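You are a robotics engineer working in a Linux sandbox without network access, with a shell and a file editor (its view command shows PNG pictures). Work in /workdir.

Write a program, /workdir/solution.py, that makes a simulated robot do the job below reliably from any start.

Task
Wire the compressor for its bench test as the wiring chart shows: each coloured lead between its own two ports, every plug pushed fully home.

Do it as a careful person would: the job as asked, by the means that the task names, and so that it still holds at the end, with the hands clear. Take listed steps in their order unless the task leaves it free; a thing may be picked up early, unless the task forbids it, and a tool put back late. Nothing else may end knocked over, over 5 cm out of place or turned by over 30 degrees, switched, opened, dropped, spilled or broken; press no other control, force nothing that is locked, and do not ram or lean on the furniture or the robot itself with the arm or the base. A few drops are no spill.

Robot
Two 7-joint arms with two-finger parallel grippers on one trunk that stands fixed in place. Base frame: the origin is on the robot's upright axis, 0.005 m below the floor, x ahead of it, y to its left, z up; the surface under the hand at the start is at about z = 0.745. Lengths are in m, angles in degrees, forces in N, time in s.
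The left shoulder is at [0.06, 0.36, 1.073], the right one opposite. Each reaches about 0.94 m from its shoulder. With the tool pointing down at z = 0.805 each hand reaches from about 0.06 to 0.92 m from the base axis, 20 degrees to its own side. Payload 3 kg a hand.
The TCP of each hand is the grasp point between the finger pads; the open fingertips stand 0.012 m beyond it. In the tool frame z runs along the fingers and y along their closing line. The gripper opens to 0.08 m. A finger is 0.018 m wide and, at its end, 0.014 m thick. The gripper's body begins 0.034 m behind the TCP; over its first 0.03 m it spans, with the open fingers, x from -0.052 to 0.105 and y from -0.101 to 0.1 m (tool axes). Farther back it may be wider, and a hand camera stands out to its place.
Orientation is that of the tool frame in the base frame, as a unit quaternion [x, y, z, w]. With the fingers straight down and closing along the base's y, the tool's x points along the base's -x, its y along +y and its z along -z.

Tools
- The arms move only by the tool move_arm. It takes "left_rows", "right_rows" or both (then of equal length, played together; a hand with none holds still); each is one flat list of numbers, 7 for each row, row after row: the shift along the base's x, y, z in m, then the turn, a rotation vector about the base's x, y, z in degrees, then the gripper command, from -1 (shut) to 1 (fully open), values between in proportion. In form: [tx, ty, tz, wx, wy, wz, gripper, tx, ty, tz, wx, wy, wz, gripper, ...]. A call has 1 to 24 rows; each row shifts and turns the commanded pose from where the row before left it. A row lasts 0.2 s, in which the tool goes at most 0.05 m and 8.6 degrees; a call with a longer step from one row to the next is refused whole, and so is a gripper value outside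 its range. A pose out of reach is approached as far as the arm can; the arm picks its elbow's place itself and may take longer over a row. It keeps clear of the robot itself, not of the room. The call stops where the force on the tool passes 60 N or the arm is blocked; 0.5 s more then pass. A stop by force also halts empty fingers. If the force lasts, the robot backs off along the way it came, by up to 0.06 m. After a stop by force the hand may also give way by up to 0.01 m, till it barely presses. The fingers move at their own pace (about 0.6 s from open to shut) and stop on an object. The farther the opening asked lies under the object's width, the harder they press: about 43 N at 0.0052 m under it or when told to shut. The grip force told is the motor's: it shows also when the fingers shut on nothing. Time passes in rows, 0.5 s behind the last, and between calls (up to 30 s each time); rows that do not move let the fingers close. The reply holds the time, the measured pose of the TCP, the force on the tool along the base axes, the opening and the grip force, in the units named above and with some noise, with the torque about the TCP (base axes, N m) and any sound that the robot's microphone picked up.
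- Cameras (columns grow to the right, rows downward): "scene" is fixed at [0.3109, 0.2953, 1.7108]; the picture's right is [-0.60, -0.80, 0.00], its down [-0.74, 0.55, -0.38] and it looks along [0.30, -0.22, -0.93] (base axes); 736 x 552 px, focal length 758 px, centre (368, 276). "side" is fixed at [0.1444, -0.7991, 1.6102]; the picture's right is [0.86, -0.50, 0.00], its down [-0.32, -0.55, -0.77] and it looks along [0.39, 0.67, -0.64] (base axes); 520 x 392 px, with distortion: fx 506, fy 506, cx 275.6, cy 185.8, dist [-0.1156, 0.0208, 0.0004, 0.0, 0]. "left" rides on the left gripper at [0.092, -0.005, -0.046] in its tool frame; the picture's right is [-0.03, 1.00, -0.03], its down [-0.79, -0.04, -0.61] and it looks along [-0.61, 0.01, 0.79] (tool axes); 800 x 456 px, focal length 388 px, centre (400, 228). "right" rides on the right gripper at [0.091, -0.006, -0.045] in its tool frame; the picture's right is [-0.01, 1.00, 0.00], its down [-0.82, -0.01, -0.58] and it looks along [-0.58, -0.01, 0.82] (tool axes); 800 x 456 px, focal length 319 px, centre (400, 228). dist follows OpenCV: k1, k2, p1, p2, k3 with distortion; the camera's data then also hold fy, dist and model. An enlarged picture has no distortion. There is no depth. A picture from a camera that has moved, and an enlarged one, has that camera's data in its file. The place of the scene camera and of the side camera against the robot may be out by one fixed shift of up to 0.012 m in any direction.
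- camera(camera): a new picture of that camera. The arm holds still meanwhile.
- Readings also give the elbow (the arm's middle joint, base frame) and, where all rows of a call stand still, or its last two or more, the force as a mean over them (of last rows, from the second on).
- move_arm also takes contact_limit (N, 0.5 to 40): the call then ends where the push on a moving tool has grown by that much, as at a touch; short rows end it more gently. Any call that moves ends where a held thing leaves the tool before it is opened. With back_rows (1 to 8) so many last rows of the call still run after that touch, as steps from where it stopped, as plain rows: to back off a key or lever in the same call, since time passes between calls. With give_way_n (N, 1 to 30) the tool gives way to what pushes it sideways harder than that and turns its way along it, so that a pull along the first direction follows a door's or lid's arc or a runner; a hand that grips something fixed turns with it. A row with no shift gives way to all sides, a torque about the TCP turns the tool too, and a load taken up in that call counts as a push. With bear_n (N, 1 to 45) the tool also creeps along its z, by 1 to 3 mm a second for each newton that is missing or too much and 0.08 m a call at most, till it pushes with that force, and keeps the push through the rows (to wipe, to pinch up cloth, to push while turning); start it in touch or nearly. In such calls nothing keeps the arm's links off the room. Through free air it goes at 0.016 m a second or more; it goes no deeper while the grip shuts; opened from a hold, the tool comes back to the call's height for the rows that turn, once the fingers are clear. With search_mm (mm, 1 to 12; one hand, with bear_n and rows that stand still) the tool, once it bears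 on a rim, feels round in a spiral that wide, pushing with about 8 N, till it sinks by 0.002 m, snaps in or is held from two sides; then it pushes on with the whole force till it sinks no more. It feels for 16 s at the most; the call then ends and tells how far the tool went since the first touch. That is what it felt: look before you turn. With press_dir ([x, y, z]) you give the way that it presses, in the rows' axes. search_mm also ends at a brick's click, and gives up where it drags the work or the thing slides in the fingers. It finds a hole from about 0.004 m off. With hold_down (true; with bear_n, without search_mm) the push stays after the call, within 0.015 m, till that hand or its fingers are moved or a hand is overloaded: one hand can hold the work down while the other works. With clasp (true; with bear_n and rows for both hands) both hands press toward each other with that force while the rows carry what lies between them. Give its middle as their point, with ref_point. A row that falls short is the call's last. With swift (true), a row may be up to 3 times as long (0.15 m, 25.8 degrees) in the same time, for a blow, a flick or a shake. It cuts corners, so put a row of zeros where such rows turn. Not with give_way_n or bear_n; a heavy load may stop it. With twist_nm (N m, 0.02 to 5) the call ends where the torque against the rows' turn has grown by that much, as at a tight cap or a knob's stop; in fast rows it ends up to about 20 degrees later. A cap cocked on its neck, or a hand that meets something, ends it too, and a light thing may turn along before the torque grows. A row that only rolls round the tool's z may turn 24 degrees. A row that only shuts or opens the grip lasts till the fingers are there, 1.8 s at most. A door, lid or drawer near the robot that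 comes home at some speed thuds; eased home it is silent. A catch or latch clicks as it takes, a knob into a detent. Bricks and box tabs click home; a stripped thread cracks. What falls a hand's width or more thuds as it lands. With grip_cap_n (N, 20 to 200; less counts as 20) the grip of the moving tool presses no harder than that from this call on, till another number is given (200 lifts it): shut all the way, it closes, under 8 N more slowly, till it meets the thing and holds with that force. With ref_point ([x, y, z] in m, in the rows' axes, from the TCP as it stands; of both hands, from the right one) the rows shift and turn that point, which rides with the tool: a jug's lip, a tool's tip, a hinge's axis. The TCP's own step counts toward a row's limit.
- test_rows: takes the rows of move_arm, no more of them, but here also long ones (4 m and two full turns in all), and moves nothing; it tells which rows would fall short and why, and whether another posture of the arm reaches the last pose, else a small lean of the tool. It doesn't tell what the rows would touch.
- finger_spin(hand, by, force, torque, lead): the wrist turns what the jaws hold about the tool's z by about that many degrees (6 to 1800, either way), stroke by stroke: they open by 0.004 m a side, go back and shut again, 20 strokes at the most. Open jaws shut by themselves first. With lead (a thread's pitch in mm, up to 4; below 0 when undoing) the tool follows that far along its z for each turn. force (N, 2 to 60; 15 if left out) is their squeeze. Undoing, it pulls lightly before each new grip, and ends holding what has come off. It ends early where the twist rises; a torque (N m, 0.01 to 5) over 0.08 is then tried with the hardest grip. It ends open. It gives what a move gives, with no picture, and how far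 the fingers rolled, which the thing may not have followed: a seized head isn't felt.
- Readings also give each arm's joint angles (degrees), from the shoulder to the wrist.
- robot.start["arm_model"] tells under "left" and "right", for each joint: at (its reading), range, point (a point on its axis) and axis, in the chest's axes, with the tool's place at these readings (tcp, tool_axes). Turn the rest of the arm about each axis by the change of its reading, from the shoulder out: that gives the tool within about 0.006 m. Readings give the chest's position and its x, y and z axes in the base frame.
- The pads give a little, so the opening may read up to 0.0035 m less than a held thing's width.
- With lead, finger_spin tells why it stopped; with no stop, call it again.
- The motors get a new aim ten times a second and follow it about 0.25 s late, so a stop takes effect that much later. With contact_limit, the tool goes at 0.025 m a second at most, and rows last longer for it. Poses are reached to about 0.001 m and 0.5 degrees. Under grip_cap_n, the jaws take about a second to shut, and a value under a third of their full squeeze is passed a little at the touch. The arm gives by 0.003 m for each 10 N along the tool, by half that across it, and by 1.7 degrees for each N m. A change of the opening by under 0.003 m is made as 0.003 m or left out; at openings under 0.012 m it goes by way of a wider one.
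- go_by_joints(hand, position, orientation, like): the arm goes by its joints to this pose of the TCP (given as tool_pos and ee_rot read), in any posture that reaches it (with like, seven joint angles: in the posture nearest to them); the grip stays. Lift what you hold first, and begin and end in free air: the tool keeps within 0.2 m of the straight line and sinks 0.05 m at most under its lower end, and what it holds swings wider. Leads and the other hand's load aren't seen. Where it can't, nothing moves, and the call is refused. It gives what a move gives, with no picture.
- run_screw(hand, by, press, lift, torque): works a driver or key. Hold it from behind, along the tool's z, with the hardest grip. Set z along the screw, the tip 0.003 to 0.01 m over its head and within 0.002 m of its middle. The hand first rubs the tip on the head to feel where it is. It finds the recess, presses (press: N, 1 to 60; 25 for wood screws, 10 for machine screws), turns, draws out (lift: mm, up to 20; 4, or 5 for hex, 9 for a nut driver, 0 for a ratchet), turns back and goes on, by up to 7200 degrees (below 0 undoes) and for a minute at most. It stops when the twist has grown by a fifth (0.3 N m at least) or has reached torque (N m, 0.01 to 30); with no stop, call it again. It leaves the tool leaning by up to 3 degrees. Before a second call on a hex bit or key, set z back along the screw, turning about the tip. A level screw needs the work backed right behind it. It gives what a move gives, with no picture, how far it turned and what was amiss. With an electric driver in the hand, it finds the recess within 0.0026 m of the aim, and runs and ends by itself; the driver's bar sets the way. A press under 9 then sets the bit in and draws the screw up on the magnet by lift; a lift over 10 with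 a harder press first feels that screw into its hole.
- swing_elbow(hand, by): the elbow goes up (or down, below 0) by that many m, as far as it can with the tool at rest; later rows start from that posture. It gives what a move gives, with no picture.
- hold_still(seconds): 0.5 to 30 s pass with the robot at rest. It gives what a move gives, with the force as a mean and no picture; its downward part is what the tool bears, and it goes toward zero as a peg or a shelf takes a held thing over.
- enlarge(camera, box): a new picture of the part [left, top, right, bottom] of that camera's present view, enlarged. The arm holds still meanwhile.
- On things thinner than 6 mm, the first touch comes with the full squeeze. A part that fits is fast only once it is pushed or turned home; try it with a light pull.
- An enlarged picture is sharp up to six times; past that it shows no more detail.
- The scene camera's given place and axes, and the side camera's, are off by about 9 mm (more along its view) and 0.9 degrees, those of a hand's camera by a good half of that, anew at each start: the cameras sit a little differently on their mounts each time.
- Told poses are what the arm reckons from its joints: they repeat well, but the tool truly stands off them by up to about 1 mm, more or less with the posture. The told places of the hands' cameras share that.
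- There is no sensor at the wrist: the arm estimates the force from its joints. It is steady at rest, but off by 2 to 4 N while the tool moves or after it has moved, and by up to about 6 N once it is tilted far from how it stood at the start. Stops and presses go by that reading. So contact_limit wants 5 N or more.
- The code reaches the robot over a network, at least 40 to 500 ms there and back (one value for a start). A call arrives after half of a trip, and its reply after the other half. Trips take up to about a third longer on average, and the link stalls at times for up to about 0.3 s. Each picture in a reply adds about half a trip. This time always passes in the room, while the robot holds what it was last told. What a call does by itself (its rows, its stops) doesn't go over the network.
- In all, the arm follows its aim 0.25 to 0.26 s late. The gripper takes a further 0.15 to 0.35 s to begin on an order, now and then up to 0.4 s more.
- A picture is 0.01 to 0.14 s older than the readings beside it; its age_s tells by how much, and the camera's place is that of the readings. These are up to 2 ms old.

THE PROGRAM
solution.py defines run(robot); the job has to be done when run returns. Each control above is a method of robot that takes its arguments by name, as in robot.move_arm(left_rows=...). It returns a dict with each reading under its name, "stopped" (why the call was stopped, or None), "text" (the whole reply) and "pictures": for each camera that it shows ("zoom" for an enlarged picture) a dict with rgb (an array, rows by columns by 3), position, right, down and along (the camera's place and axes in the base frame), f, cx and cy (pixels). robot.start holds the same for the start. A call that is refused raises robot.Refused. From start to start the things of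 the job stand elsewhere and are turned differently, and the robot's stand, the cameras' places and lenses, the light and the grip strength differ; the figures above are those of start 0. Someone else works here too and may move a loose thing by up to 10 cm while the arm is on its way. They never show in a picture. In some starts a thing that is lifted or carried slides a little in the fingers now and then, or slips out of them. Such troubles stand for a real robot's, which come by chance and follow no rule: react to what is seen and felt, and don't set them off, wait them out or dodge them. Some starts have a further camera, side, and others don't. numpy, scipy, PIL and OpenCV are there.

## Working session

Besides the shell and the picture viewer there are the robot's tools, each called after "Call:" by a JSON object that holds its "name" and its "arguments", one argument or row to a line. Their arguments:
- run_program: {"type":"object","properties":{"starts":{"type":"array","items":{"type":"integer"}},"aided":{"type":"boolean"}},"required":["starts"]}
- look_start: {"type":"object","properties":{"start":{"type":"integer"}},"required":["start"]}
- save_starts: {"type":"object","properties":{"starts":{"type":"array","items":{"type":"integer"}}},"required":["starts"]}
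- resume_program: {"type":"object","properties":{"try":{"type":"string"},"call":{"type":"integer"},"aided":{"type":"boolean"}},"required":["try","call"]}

Start 0 reads:
clock: 0.0
left_tool_pos: [0.3925, 0.3626, 1.0192]
left_ee_rot: [0.0, 1.0, 0.0, 0.0]
left_ft_force: [0.0, 0.0, 0.0]
left_moment: [0.0, 0.0, 0.0]
left_gripper_width: 0.08
left_gripper_force: 0.1
left_joint angles: [-4.2, -35.8, 3.9, 160.5, 2.8, 55.3, -2.6]
left_elbow: [-0.057, 0.3461, 1.377]
right_tool_pos: [0.6, -0.1431, 1.0465]
right_ee_rot: [0.0, 1.0, 0.0, 0.0]
right_ft_force: [0.0, 0.0, 0.0]
right_moment: [0.0, 0.0, 0.0]
right_gripper_width: 0.08
right_gripper_force: 0.0
right_joint angles: [16.5, 7.1, 5.6, 113.3, -0.8, 59.7, 22.4]
right_elbow: [0.1731, -0.3179, 1.376]
chest position: [-0.0001, 0.0001, 1.0731]
chest axes: [[1.0, 0.0004, 0.0], [-0.0004, 1.0, 0.0], [0.0, 0.0, 1.0]]
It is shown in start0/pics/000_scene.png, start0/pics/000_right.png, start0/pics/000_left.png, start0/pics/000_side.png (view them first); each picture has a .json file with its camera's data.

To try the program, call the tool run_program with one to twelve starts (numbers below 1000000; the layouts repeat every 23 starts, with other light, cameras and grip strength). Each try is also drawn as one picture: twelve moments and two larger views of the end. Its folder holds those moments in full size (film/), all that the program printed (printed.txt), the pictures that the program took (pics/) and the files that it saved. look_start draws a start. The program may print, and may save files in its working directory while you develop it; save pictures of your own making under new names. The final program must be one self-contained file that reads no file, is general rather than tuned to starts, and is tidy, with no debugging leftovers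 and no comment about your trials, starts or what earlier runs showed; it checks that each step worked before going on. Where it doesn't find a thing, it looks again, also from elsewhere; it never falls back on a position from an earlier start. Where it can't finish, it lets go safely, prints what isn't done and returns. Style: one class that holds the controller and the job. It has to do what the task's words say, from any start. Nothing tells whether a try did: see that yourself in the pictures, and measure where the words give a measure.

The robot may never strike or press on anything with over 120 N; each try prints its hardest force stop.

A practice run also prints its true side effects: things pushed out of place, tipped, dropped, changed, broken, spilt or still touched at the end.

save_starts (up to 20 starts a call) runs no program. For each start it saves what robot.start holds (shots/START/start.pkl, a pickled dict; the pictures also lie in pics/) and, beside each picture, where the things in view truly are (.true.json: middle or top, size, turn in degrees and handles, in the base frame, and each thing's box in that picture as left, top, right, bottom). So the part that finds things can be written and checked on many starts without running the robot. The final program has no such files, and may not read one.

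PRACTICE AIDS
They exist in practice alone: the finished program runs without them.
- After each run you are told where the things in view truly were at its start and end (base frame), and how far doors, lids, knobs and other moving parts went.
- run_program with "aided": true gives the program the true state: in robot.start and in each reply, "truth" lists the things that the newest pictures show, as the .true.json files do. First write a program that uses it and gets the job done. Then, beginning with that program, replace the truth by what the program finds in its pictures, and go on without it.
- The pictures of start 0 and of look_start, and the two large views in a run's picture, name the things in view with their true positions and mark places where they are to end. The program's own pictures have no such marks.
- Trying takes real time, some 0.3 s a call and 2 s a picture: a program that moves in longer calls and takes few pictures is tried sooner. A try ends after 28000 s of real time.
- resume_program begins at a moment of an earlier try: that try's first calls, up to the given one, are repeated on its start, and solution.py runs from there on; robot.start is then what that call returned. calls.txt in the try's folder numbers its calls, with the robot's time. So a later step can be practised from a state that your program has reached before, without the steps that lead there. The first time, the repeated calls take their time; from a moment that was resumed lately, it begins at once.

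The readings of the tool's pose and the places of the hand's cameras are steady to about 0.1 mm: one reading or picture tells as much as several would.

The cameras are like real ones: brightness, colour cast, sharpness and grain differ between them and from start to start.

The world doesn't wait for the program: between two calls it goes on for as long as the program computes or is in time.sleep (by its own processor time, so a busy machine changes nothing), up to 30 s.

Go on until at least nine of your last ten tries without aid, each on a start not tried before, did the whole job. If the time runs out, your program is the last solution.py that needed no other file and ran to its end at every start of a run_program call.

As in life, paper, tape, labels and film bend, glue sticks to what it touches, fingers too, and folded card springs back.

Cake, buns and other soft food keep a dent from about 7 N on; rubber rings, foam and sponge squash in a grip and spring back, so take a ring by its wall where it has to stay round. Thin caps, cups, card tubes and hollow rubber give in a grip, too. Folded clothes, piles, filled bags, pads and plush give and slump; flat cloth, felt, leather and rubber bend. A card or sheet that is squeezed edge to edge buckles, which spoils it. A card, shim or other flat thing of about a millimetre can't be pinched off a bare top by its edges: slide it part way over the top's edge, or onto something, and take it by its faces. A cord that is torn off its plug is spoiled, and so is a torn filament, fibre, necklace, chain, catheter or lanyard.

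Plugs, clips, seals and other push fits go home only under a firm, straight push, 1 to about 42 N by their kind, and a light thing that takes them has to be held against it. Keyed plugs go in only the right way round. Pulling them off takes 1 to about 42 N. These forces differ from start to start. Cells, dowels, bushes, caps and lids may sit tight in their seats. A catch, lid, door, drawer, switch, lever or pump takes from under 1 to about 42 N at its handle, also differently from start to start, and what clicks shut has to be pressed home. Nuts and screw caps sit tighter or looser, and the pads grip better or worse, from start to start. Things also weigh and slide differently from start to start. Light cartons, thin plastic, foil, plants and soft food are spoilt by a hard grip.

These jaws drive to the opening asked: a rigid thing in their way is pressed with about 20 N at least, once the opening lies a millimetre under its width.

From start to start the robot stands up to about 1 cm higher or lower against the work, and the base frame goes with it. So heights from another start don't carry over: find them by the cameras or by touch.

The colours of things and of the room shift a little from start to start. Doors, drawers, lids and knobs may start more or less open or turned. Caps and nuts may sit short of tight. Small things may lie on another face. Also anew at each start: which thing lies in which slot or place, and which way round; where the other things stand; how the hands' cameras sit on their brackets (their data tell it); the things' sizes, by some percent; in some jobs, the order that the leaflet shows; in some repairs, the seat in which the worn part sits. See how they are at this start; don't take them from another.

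```bash
cd /workdir; ls -laR . | head -50; cat start0/pics/*.json; nproc; free -g
```

```text
.:
total 16
drwxr-xr-x  4 agent agent 4096 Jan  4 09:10 .
drwxr-xr-x 22 root  root  4096 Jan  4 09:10 ..
drwxr-xr-x  2 agent agent 4096 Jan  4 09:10 pics
drwxr-xr-x  3 agent agent 4096 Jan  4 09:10 start0

./pics:
total 8
drwxr-xr-x 2 agent agent 4096 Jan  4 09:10 .
drwxr-xr-x 4 agent agent 4096 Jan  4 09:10 ..

./start0:
total 12
drwxr-xr-x 3 agent agent 4096 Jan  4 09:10 .
drwxr-xr-x 4 agent agent 4096 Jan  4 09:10 ..
drwxr-xr-x 2 agent agent 4096 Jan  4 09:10 pics

./start0/pics:
total 1980
drwxr-xr-x 2 agent agent   4096 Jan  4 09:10 .
drwxr-xr-x 3 agent agent   4096 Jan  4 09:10 ..
-rw-r--r-- 1 agent agent    197 Jan  1  1970 000_left.json
-rw-r--r-- 1 agent agent 437085 Jan  1  1970 000_left.png
-rw-r--r-- 1 agent agent    201 Jan  1  1970 000_right.json
-rw-r--r-- 1 agent agent 607996 Jan  1  1970 000_right.png
-rw-r--r-- 1 agent agent    199 Jan  1  1970 000_scene.json
-rw-r--r-- 1 agent agent 624394 Jan  1  1970 000_scene.png
-rw-r--r-- 1 agent agent    273 Jan  1  1970 000_side.json
-rw-r--r-- 1 agent agent 326178 Jan  1  1970 000_side.png
{"position": [0.3021, 0.3554, 1.0652], "right": [0.0261, 0.9992, 0.0312], "down": [0.7888, -0.0397, 0.6133], "along": [0.614, 0.0086, -0.7892], "f": 388.2, "cx": 400.0, "cy": 228.0, "age_s": 0.042}{"position": [0.5095, -0.1497, 1.0911], "right": [0.0075, 0.9999, -0.0033], "down": [0.8162, -0.0043, 0.5778], "along": [0.5777, -0.0072, -0.8162], "f": 318.9, "cx": 400.0, "cy": 228.0, "age_s": 0.046}{"position": [0.3109, 0.2953, 1.7108], "right": [-0.5964, -0.8027, 0.0], "down": [-0.7434, 0.5524, -0.3771], "along": [0.3027, -0.2249, -0.9262], "f": 758.3, "cx": 368.0, "cy": 276.0, "age_s": 0.038}{"position": [0.1444, -0.7991, 1.6102], "right":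 [0.8632, -0.5049, 0.0], "down": [-0.3212, -0.5491, -0.7716], "along": [0.3896, 0.666, -0.6362], "f": 506.0, "cx": 275.6, "cy": 185.8, "fy": 506.0, "dist": [-0.1156, 0.0208, 0.0004, 0.0, 0], "model": "radial", "age_s": 0.023}2
               total        used        free      shared  buff/cache   available
Mem:               3           0           3           0           0           3
Swap:              0           0           0
```

View /workdir/start0/pics/000_scene.png

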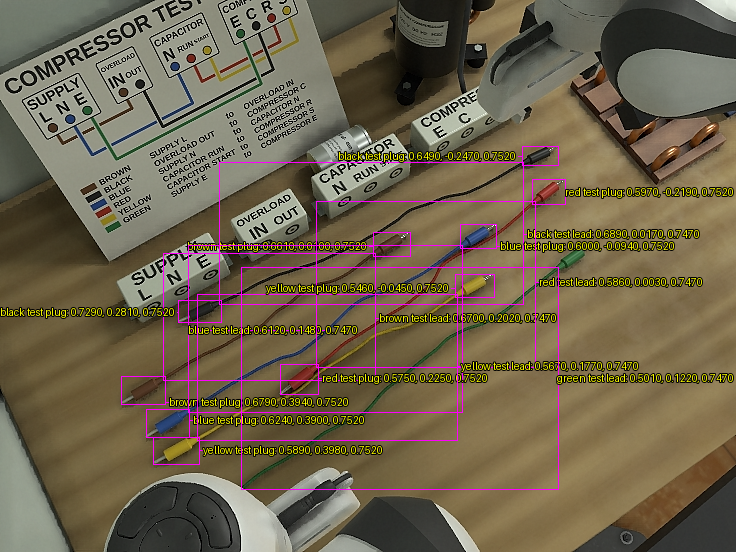

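View /workdir/start0/pics/000_right.png

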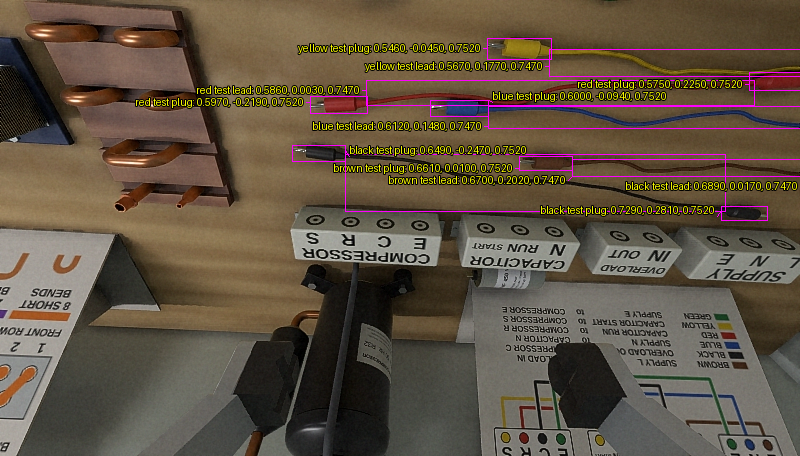

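View /workdir/start0/pics/000_left.png

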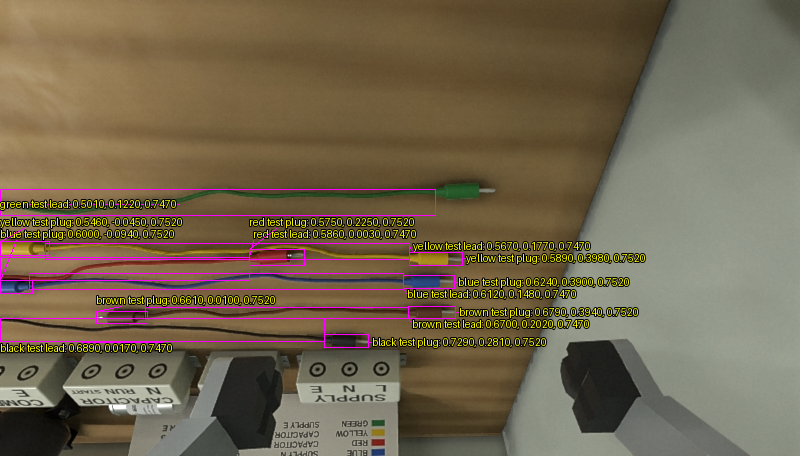

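View /workdir/start0/pics/000_side.png

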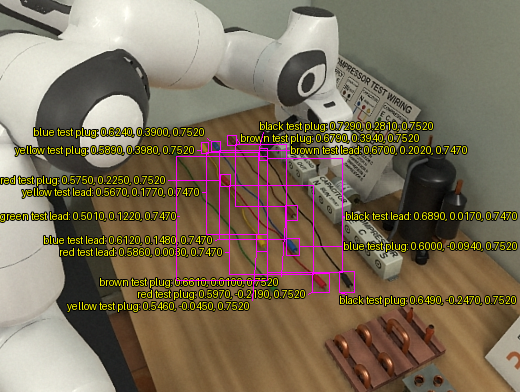

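Call:
{"name": "save_starts", "arguments": {
  "starts": [0,1,2,3,4,5,6,7,8,9,10,11,12,13,14,15,16,17,18,19]
}}

```text
shots/0: start.pkl, pics/000_scene.true.json, pics/000_right.true.json, pics/000_left.true.json, pics/000_side.true.json
shots/1: start.pkl, pics/000_scene.true.json, pics/000_right.true.json, pics/000_left.true.json, pics/000_side.true.json
shots/2: start.pkl, pics/000_scene.true.json, pics/000_right.true.json, pics/000_left.true.json, pics/000_side.true.json
shots/3: start.pkl, pics/000_scene.true.json, pics/000_right.true.json, pics/000_left.true.json, pics/000_side.true.json
shots/4: start.pkl, pics/000_scene.true.json, pics/000_right.true.json, pics/000_left.true.json, pics/000_side.true.json
shots/5: start.pkl, pics/000_scene.true.json, pics/000_right.true.json, pics/000_left.true.json, pics/000_side.true.json
shots/6: start.pkl, pics/000_scene.true.json, pics/000_right.true.json, pics/000_left.true.json, pics/000_side.true.json
shots/7: start.pkl, pics/000_scene.true.json, pics/000_right.true.json, pics/000_left.true.json, pics/000_side.true.json
shots/8: start.pkl, pics/000_scene.true.json, pics/000_right.true.json, pics/000_left.true.json, pics/000_side.true.json
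shots/9: start.pkl, pics/000_scene.true.json, pics/000_right.true.json, pics/000_left.true.json, pics/000_side.true.json
shots/10: start.pkl, pics/000_scene.true.json, pics/000_right.true.json, pics/000_left.true.json, pics/000_side.true.json
shots/11: start.pkl, pics/000_scene.true.json, pics/000_right.true.json, pics/000_left.true.json, pics/000_side.true.json
shots/12: start.pkl, pics/000_scene.true.json, pics/000_right.true.json, pics/000_left.true.json, pics/000_side.true.json
shots/13: start.pkl, pics/000_scene.true.json, pics/000_right.true.json, pics/000_left.true.json, pics/000_side.true.json
shots/14: start.pkl, pics/000_scene.true.json, pics/000_right.true.json, pics/000_left.true.json, pics/000_side.true.json
shots/15: start.pkl, pics/000_scene.true.json, pics/000_right.true.json, pics/000_left.true.json, pics/000_side.true.json
shots/16: start.pkl, pics/000_scene.true.json, pics/000_right.true.json, pics/000_left.true.json, pics/000_side.true.json
shots/17: start.pkl, pics/000_scene.true.json, pics/000_right.true.json, pics/000_left.true.json, pics/000_side.true.json
shots/18: start.pkl, pics/000_scene.true.json, pics/000_right.true.json, pics/000_left.true.json, pics/000_side.true.json
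shots/19: start.pkl, pics/000_scene.true.json, pics/000_right.true.json, pics/000_left.true.json, pics/000_side.true.json
```

Call:
{"name": "save_starts", "arguments": {
  "starts": [20,21,22,23,24,25,26,27,28,29,30,31,32,33,34,35,36,37,38,39]
}}

```text
shots/20: start.pkl, pics/000_scene.true.json, pics/000_right.true.json, pics/000_left.true.json, pics/000_side.true.json
shots/21: start.pkl, pics/000_scene.true.json, pics/000_right.true.json, pics/000_left.true.json, pics/000_side.true.json
shots/22: start.pkl, pics/000_scene.true.json, pics/000_right.true.json, pics/000_left.true.json, pics/000_side.true.json
shots/23: start.pkl, pics/000_scene.true.json, pics/000_right.true.json, pics/000_left.true.json, pics/000_side.true.json
shots/24: start.pkl, pics/000_scene.true.json, pics/000_right.true.json, pics/000_left.true.json, pics/000_side.true.json
shots/25: start.pkl, pics/000_scene.true.json, pics/000_right.true.json, pics/000_left.true.json, pics/000_side.true.json
shots/26: start.pkl, pics/000_scene.true.json, pics/000_right.true.json, pics/000_left.true.json, pics/000_side.true.json
shots/27: start.pkl, pics/000_scene.true.json, pics/000_right.true.json, pics/000_left.true.json, pics/000_side.true.json
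shots/28: start.pkl, pics/000_scene.true.json, pics/000_right.true.json, pics/000_left.true.json, pics/000_side.true.json
shots/29: start.pkl, pics/000_scene.true.json, pics/000_right.true.json, pics/000_left.true.json, pics/000_side.true.json
shots/30: start.pkl, pics/000_scene.true.json, pics/000_right.true.json, pics/000_left.true.json, pics/000_side.true.json
shots/31: start.pkl, pics/000_scene.true.json, pics/000_right.true.json, pics/000_left.true.json, pics/000_side.true.json
shots/32: start.pkl, pics/000_scene.true.json, pics/000_right.true.json, pics/000_left.true.json, pics/000_side.true.json
shots/33: start.pkl, pics/000_scene.true.json, pics/000_right.true.json, pics/000_left.true.json, pics/000_side.true.json
shots/34: start.pkl, pics/000_scene.true.json, pics/000_right.true.json, pics/000_left.true.json, pics/000_side.true.json
shots/35: start.pkl, pics/000_scene.true.json, pics/000_right.true.json, pics/000_left.true.json, pics/000_side.true.json
shots/36: start.pkl, pics/000_scene.true.json, pics/000_right.true.json, pics/000_left.true.json, pics/000_side.true.json
shots/37: start.pkl, pics/000_scene.true.json, pics/000_right.true.json, pics/000_left.true.json, pics/000_side.true.json
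shots/38: start.pkl, pics/000_scene.true.json, pics/000_right.true.json, pics/000_left.true.json, pics/000_side.true.json
shots/39: start.pkl, pics/000_scene.true.json, pics/000_right.true.json, pics/000_left.true.json, pics/000_side.true.json
```

```bash
cd /workdir; ls -la shots/0 shots/0/pics; cat shots/0/pics/000_scene.true.json; python3 -c "
import pickle
d=pickle.load(open('shots/0/start.pkl','rb'))
for k,v in d.items():
    if k!='pictures': print(k,v)
for k,v in d['pictures'].items(): print(k,{a:(b if a!='rgb' else b.shape) for a,b in v.items()})
"; python3 -V; pip list 2>/dev/null; fc-list | head
```

```text
shots/0:
total 3944
drwxr-xr-x  3 agent agent    4096 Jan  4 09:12 .
drwxr-xr-x 42 agent agent    4096 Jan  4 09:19 ..
drwxr-xr-x  2 agent agent    4096 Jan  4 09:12 pics
-rw-r--r--  1 agent agent 4024277 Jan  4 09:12 start.pkl

shots/0/pics:
total 1976
drwxr-xr-x 2 agent agent   4096 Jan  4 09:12 .
drwxr-xr-x 3 agent agent   4096 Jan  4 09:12 ..
-rw-r--r-- 1 agent agent    197 Jan  1  1970 000_left.json
-rw-r--r-- 1 agent agent 435089 Jan  1  1970 000_left.png
-rw-r--r-- 1 agent agent   2994 Jan  1  1970 000_left.true.json
-rw-r--r-- 1 agent agent    201 Jan  1  1970 000_right.json
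-rw-r--r-- 1 agent agent 618043 Jan  1  1970 000_right.png
-rw-r--r-- 1 agent agent   2943 Jan  1  1970 000_right.true.json
-rw-r--r-- 1 agent agent    199 Jan  1  1970 000_scene.json
-rw-r--r-- 1 agent agent 607688 Jan  1  1970 000_scene.png
-rw-r--r-- 1 agent agent   3067 Jan  1  1970 000_scene.true.json
-rw-r--r-- 1 agent agent    273 Jan  1  1970 000_side.json
-rw-r--r-- 1 agent agent 312931 Jan  1  1970 000_side.png
-rw-r--r-- 1 agent agent   3067 Jan  1  1970 000_side.true.json
{"time_s": 0.0, "things": [{"name": "brown test lead", "centre": [0.67, 0.202, 0.747], "corners": [[0.677, 0.367, 0.752], [0.662, 0.037, 0.752], [0.662, 0.037, 0.752], [0.677, 0.367, 0.752]], "top_z": 0.752, "box": [163, 253, 375, 380]}, {"name": "brown test plug", "centre": [0.679, 0.394, 0.752], "size": [0.014, 0.014, 0.055], "yaw": -6.0, "tilt": 90, "foot_top_z": [0.745, 0.759], "box": [121, 376, 165, 404]}, {"name": "brown test plug", "centre": [0.661, 0.01, 0.752], "size": [0.014, 0.014, 0.055], "yaw": -4.0, "tilt": 90, "foot_top_z": [0.745, 0.759], "box": [373, 232, 410, 256]}, {"name": "black test lead", "centre": [0.689, 0.017, 0.747], "corners": [[0.653, -0.22, 0.752], [0.653, -0.22, 0.752], [0.725, 0.254, 0.752], [0.725, 0.254, 0.752]], "top_z": 0.752, "box": [219, 162, 523, 304]}, {"name": "black test plug", "centre": [0.729, 0.281, 0.752], "size": [0.014, 0.014, 0.055], "yaw": 9.0, "tilt": 90, "foot_top_z": [0.745, 0.759], "box": [178, 300, 221, 322]}, {"name": "black test plug", "centre": [0.649, -0.247, 0.752], "size": [0.014, 0.014, 0.055], "yaw": 20.0, "tilt": 90, "foot_top_z": [0.745, 0.759], "box": [522, 146, 558, 165]}, {"name": "blue test lead", "centre": [0.612, 0.148, 0.747], "corners": [[0.622, 0.363, 0.752], [0.602, -0.067, 0.752], [0.602, -0.067, 0.752], [0.622, 0.363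, 0.752]], "top_z": 0.752, "box": [188, 245, 462, 412]}, {"name": "blue test plug", "centre": [0.624, 0.39, 0.752], "size": [0.014, 0.014, 0.055], "yaw": 22.0, "tilt": 90, "foot_top_z": [0.745, 0.759], "box": [146, 409, 189, 437]}, {"name": "blue test plug", "centre": [0.6, -0.094, 0.752], "size": [0.014, 0.014, 0.055], "yaw": 17.0, "tilt": 90, "foot_top_z": [0.745, 0.759], "box": [460, 224, 496, 248]}, {"name": "red test lead", "centre": [0.586, 0.003, 0.747], "corners": [[0.576, 0.198, 0.752], [0.596, -0.192, 0.752], [0.596, -0.192, 0.752], [0.576, 0.198, 0.752]], "top_z": 0.752, "box": [316, 201, 535, 367]}, {"name": "red test plug", "centre": [0.575, 0.225, 0.752], "size": [0.014, 0.014, 0.055], "yaw": 13.0, "tilt": 90, "foot_top_z": [0.745, 0.759], "box": [280, 364, 318, 394]}, {"name": "red test plug", "centre": [0.597, -0.219, 0.752], "size": [0.014, 0.014, 0.055], "yaw": 16.0, "tilt": 90, "foot_top_z": [0.745, 0.759], "box": [532, 179, 565, 204]}, {"name": "yellow test lead", "centre": [0.567, 0.177, 0.747], "corners": [[0.549, -0.017, 0.752], [0.549, -0.017, 0.752], [0.586, 0.371, 0.752], [0.586, 0.371, 0.752]], "top_z": 0.752, "box": [197, 294, 457, 440]}, {"name": "yellow test plug", "centre": [0.589, 0.398, 0.752], "size": [0.014, 0.014, 0.055], "yaw": 1.0, "tilt": 90, "foot_top_z": [0.745, 0.759], "box": [153, 437, 199, 464]}, {"name": "yellow test plug", "centre": [0.546, -0.045, 0.752], "size": [0.014, 0.014, 0.055], "yaw": 6.0, "tilt": 90, "foot_top_z": [0.745, 0.759], "box": [455, 274, 494, 297]}, {"name": "green test lead", "centre": [0.501, 0.122, 0.747], "corners": [[0.502, 0.397, 0.752], [0.499, -0.153, 0.752], [0.499, -0.153, 0.752], [0.502, 0.397, 0.752]], "top_z": 0.752, "box": [241, 267, 558, 489]}]}stopped None
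text clock: 0.0
left_tool_pos: [0.3925, 0.3626, 1.0192]
left_ee_rot: [0.0, 1.0, 0.0, 0.0]
left_ft_force: [0.0, 0.0, 0.0]
left_moment: [0.0, 0.0, 0.0]
left_gripper_width: 0.08
left_gripper_force: 0.1
left_joint angles: [-4.2, -35.8, 3.9, 160.5, 2.8, 55.3, -2.6]
left_elbow: [-0.057, 0.3461, 1.377]
right_tool_pos: [0.6, -0.1431, 1.0465]
right_ee_rot: [0.0, 1.0, 0.0, 0.0]
right_ft_force: [0.0, 0.0, 0.0]
right_moment: [0.0, 0.0, 0.0]
right_gripper_width: 0.08
right_gripper_force: 0.0
right_joint angles: [16.5, 7.1, 5.6, 113.3, -0.8, 59.7, 22.4]
right_elbow: [0.1731, -0.3179, 1.376]
chest position: [-0.0001, 0.0001, 1.0731]
chest axes: [[1.0, 0.0004, 0.0], [-0.0004, 1.0, 0.0], [0.0, 0.0, 1.0]]
clock 0.0
left_tool_pos [0.3925, 0.3626, 1.0192]
left_ee_rot [0.0, 1.0, 0.0, 0.0]
left_ft_force [0.0, 0.0, 0.0]
left_moment [0.0, 0.0, 0.0]
left_gripper_width 0.08
left_gripper_force 0.1
left_joint angles [-4.2, -35.8, 3.9, 160.5, 2.8, 55.3, -2.6]
left_elbow [-0.057, 0.3461, 1.377]
right_tool_pos [0.6, -0.1431, 1.0465]
right_ee_rot [0.0, 1.0, 0.0, 0.0]
right_ft_force [0.0, 0.0, 0.0]
right_moment [0.0, 0.0, 0.0]
right_gripper_width 0.08
right_gripper_force 0.0
right_joint angles [16.5, 7.1, 5.6, 113.3, -0.8, 59.7, 22.4]
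right_elbow [0.1731, -0.3179, 1.376]
chest position [-0.0001, 0.0001, 1.0731]
chest axes [[1.0, 0.0004, 0.0], [-0.0004, 1.0, 0.0], [0.0, 0.0, 1.0]]
arm_model {'left': {'at': [-4.23, -35.79, 3.91, 160.5, 2.79, 55.31, -2.62], 'range': [[-164.0, 164.0], [-99.0, 99.0], [-164.0, 164.0], [6.0, 174.0], [-164.0, 164.0], [-33.0, 179.0], [-209.0, 119.0]], 'point': [[0.06, 0.36, 0.0], [0.06, 0.36, 0.0], [-0.1243, 0.3464, 0.2563], [-0.0573, 0.3457, 0.3045], [0.305, 0.3584, 0.1533], [0.305, 0.3584, 0.1533], [0.3928, 0.3625, 0.0463]], 'axis': [[0.0, 0.0, -1.0], [-0.0738, 0.9973, 0.0], [0.5832, 0.0432, -0.8112], [-0.0185, 0.999, 0.0399], [-0.8209, -0.0379, 0.5699], [-0.0462, 0.9989, 0.0], [0.0008, 0.0001, 1.0]], 'slides': [False, False, False, False, False, False, False], 'tcp': [0.3927, 0.3624, -0.0537], 'tool_axes': [[-1.0, -0.0004, 0.0008], [-0.0004, 1.0, -0.0001], [-0.0008, -0.0001, -1.0]]}, 'right': {'at': [16.47, 7.11, 5.61, 113.29, -0.79, 59.67, 22.41], 'range': [[-164.0, 164.0], [-99.0, 99.0], [-164.0, 164.0], [6.0, 174.0], [-164.0, 164.0], [-33.0, 179.0], [-209.0, 119.0]], 'point': [[0.06, -0.36, 0.0], [0.06, -0.36, 0.0], [0.0975, -0.3489, 0.3136], [0.1734, -0.3181, 0.3034], [0.5186, -0.1767, 0.1805], [0.5186, -0.1767, 0.1805], [0.5999, -0.1432, 0.0735]], 'axis': [[0.0, 0.0, 1.0], [-0.2835, 0.959, 0.0], [0.1187, 0.0351, 0.9923], [-0.3752, 0.9269, 0.0121], [0.7975, 0.3294, -0.5054], [-0.3817, 0.9243, 0.0001], [-0.0006, -0.0001, -1.0]], 'slides': [False, False, False, False, False, False, False], 'tcp': [0.5998, -0.1432, -0.0265], 'tool_axes': [[-1.0, -0.0004, 0.0006], [-0.0004, 1.0, -0.0001], [-0.0006, -0.0001, -1.0]]}}
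scene {'position': array([0.3109, 0.2953, 1.7108]), 'right': array([-0.5964, -0.8027,  0.    ]), 'down': array([-0.7434,  0.5524, -0.3771]), 'along': array([ 0.3027, -0.2249, -0.9262]), 'f': 758.3, 'cx': 368.0, 'cy': 276.0, 'age_s': 0.038, 'rgb': (552, 736, 3)}
right {'position': array([ 0.5095, -0.1497,  1.0911]), 'right': array([ 0.0075,  0.9999, -0.0033]), 'down': array([ 0.8162, -0.0043,  0.5778]), 'along': array([ 0.5777, -0.0072, -0.8162]), 'f': 318.9, 'cx': 400.0, 'cy': 228.0, 'age_s': 0.046, 'rgb': (456, 800, 3)}
left {'position': array([0.3021, 0.3554, 1.0652]), 'right': array([0.0261, 0.9992, 0.0312]), 'down': array([ 0.7888, -0.0397,  0.6133]), 'along': array([ 0.614 ,  0.0086, -0.7892]), 'f': 388.2, 'cx': 400.0, 'cy': 228.0, 'age_s': 0.042, 'rgb': (456, 800, 3)}
side {'position': array([ 0.1444, -0.7991,  1.6102]), 'right': array([ 0.8632, -0.5049,  0.    ]), 'down': array([-0.3212, -0.5491, -0.7716]), 'along': array([ 0.3896,  0.666 , -0.6362]), 'f': 506.0, 'cx': 275.6, 'cy': 185.8, 'fy': 506.0, 'dist': array([-0.1156,  0.0208,  0.0004,  0.    ,  0.    ]), 'model': 'radial', 'age_s': 0.023, 'rgb': (392, 520, 3)}
Python 3.13.15bash: fc-list: command not found
```

```bash
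cd /workdir; mkdir -p v; python3 -c "
import cv2, numpy, scipy, PIL
print(cv2.__version__, numpy.__version__, scipy.__version__, PIL.__version__)
"; find / \( -name '*.ttf' -o -name '*.otf' \) 2>/dev/null | head
cat > mont.py <<'E'
import sys,cv2,numpy as np
def mont(files,out,cols=2,scale=1.0):
    ims=[cv2.imread(f) if isinstance(f,str) else f for f in files]
    ims=[cv2.resize(i,None,fx=scale,fy=scale,interpolation=cv2.INTER_AREA if scale<1 else cv2.INTER_CUBIC) if scale!=1 else i for i in ims]
    h=max(i.shape[0] for i in ims); w=max(i.shape[1] for i in ims)
    rows=(len(ims)+cols-1)//cols
    M=np.zeros((rows*h,cols*w,3),np.uint8)
    for k,i in enumerate(ims):
        if i.ndim==2: i=np.dstack([i]*3)
        M[k//cols*h:k//cols*h+i.shape[0],k%cols*w:k%cols*w+i.shape[1]]=i
    cv2.imwrite(out,M)
if __name__=='__main__':
    mont(sys.argv[4:],sys.argv[1],int(sys.argv[2]),float(sys.argv[3]))
E
python3 mont.py v/a.png 2 1 shots/{0,1,2,3}/pics/000_scene.png
python3 mont.py v/b.png 2 1 shots/{4,5,6,7}/pics/000_scene.png
python3 mont.py v/c.png 2 1 shots/{23,24,25,26}/pics/000_scene.png
```

```text
4.12.0 2.3.5 1.16.1 12.3.0
```

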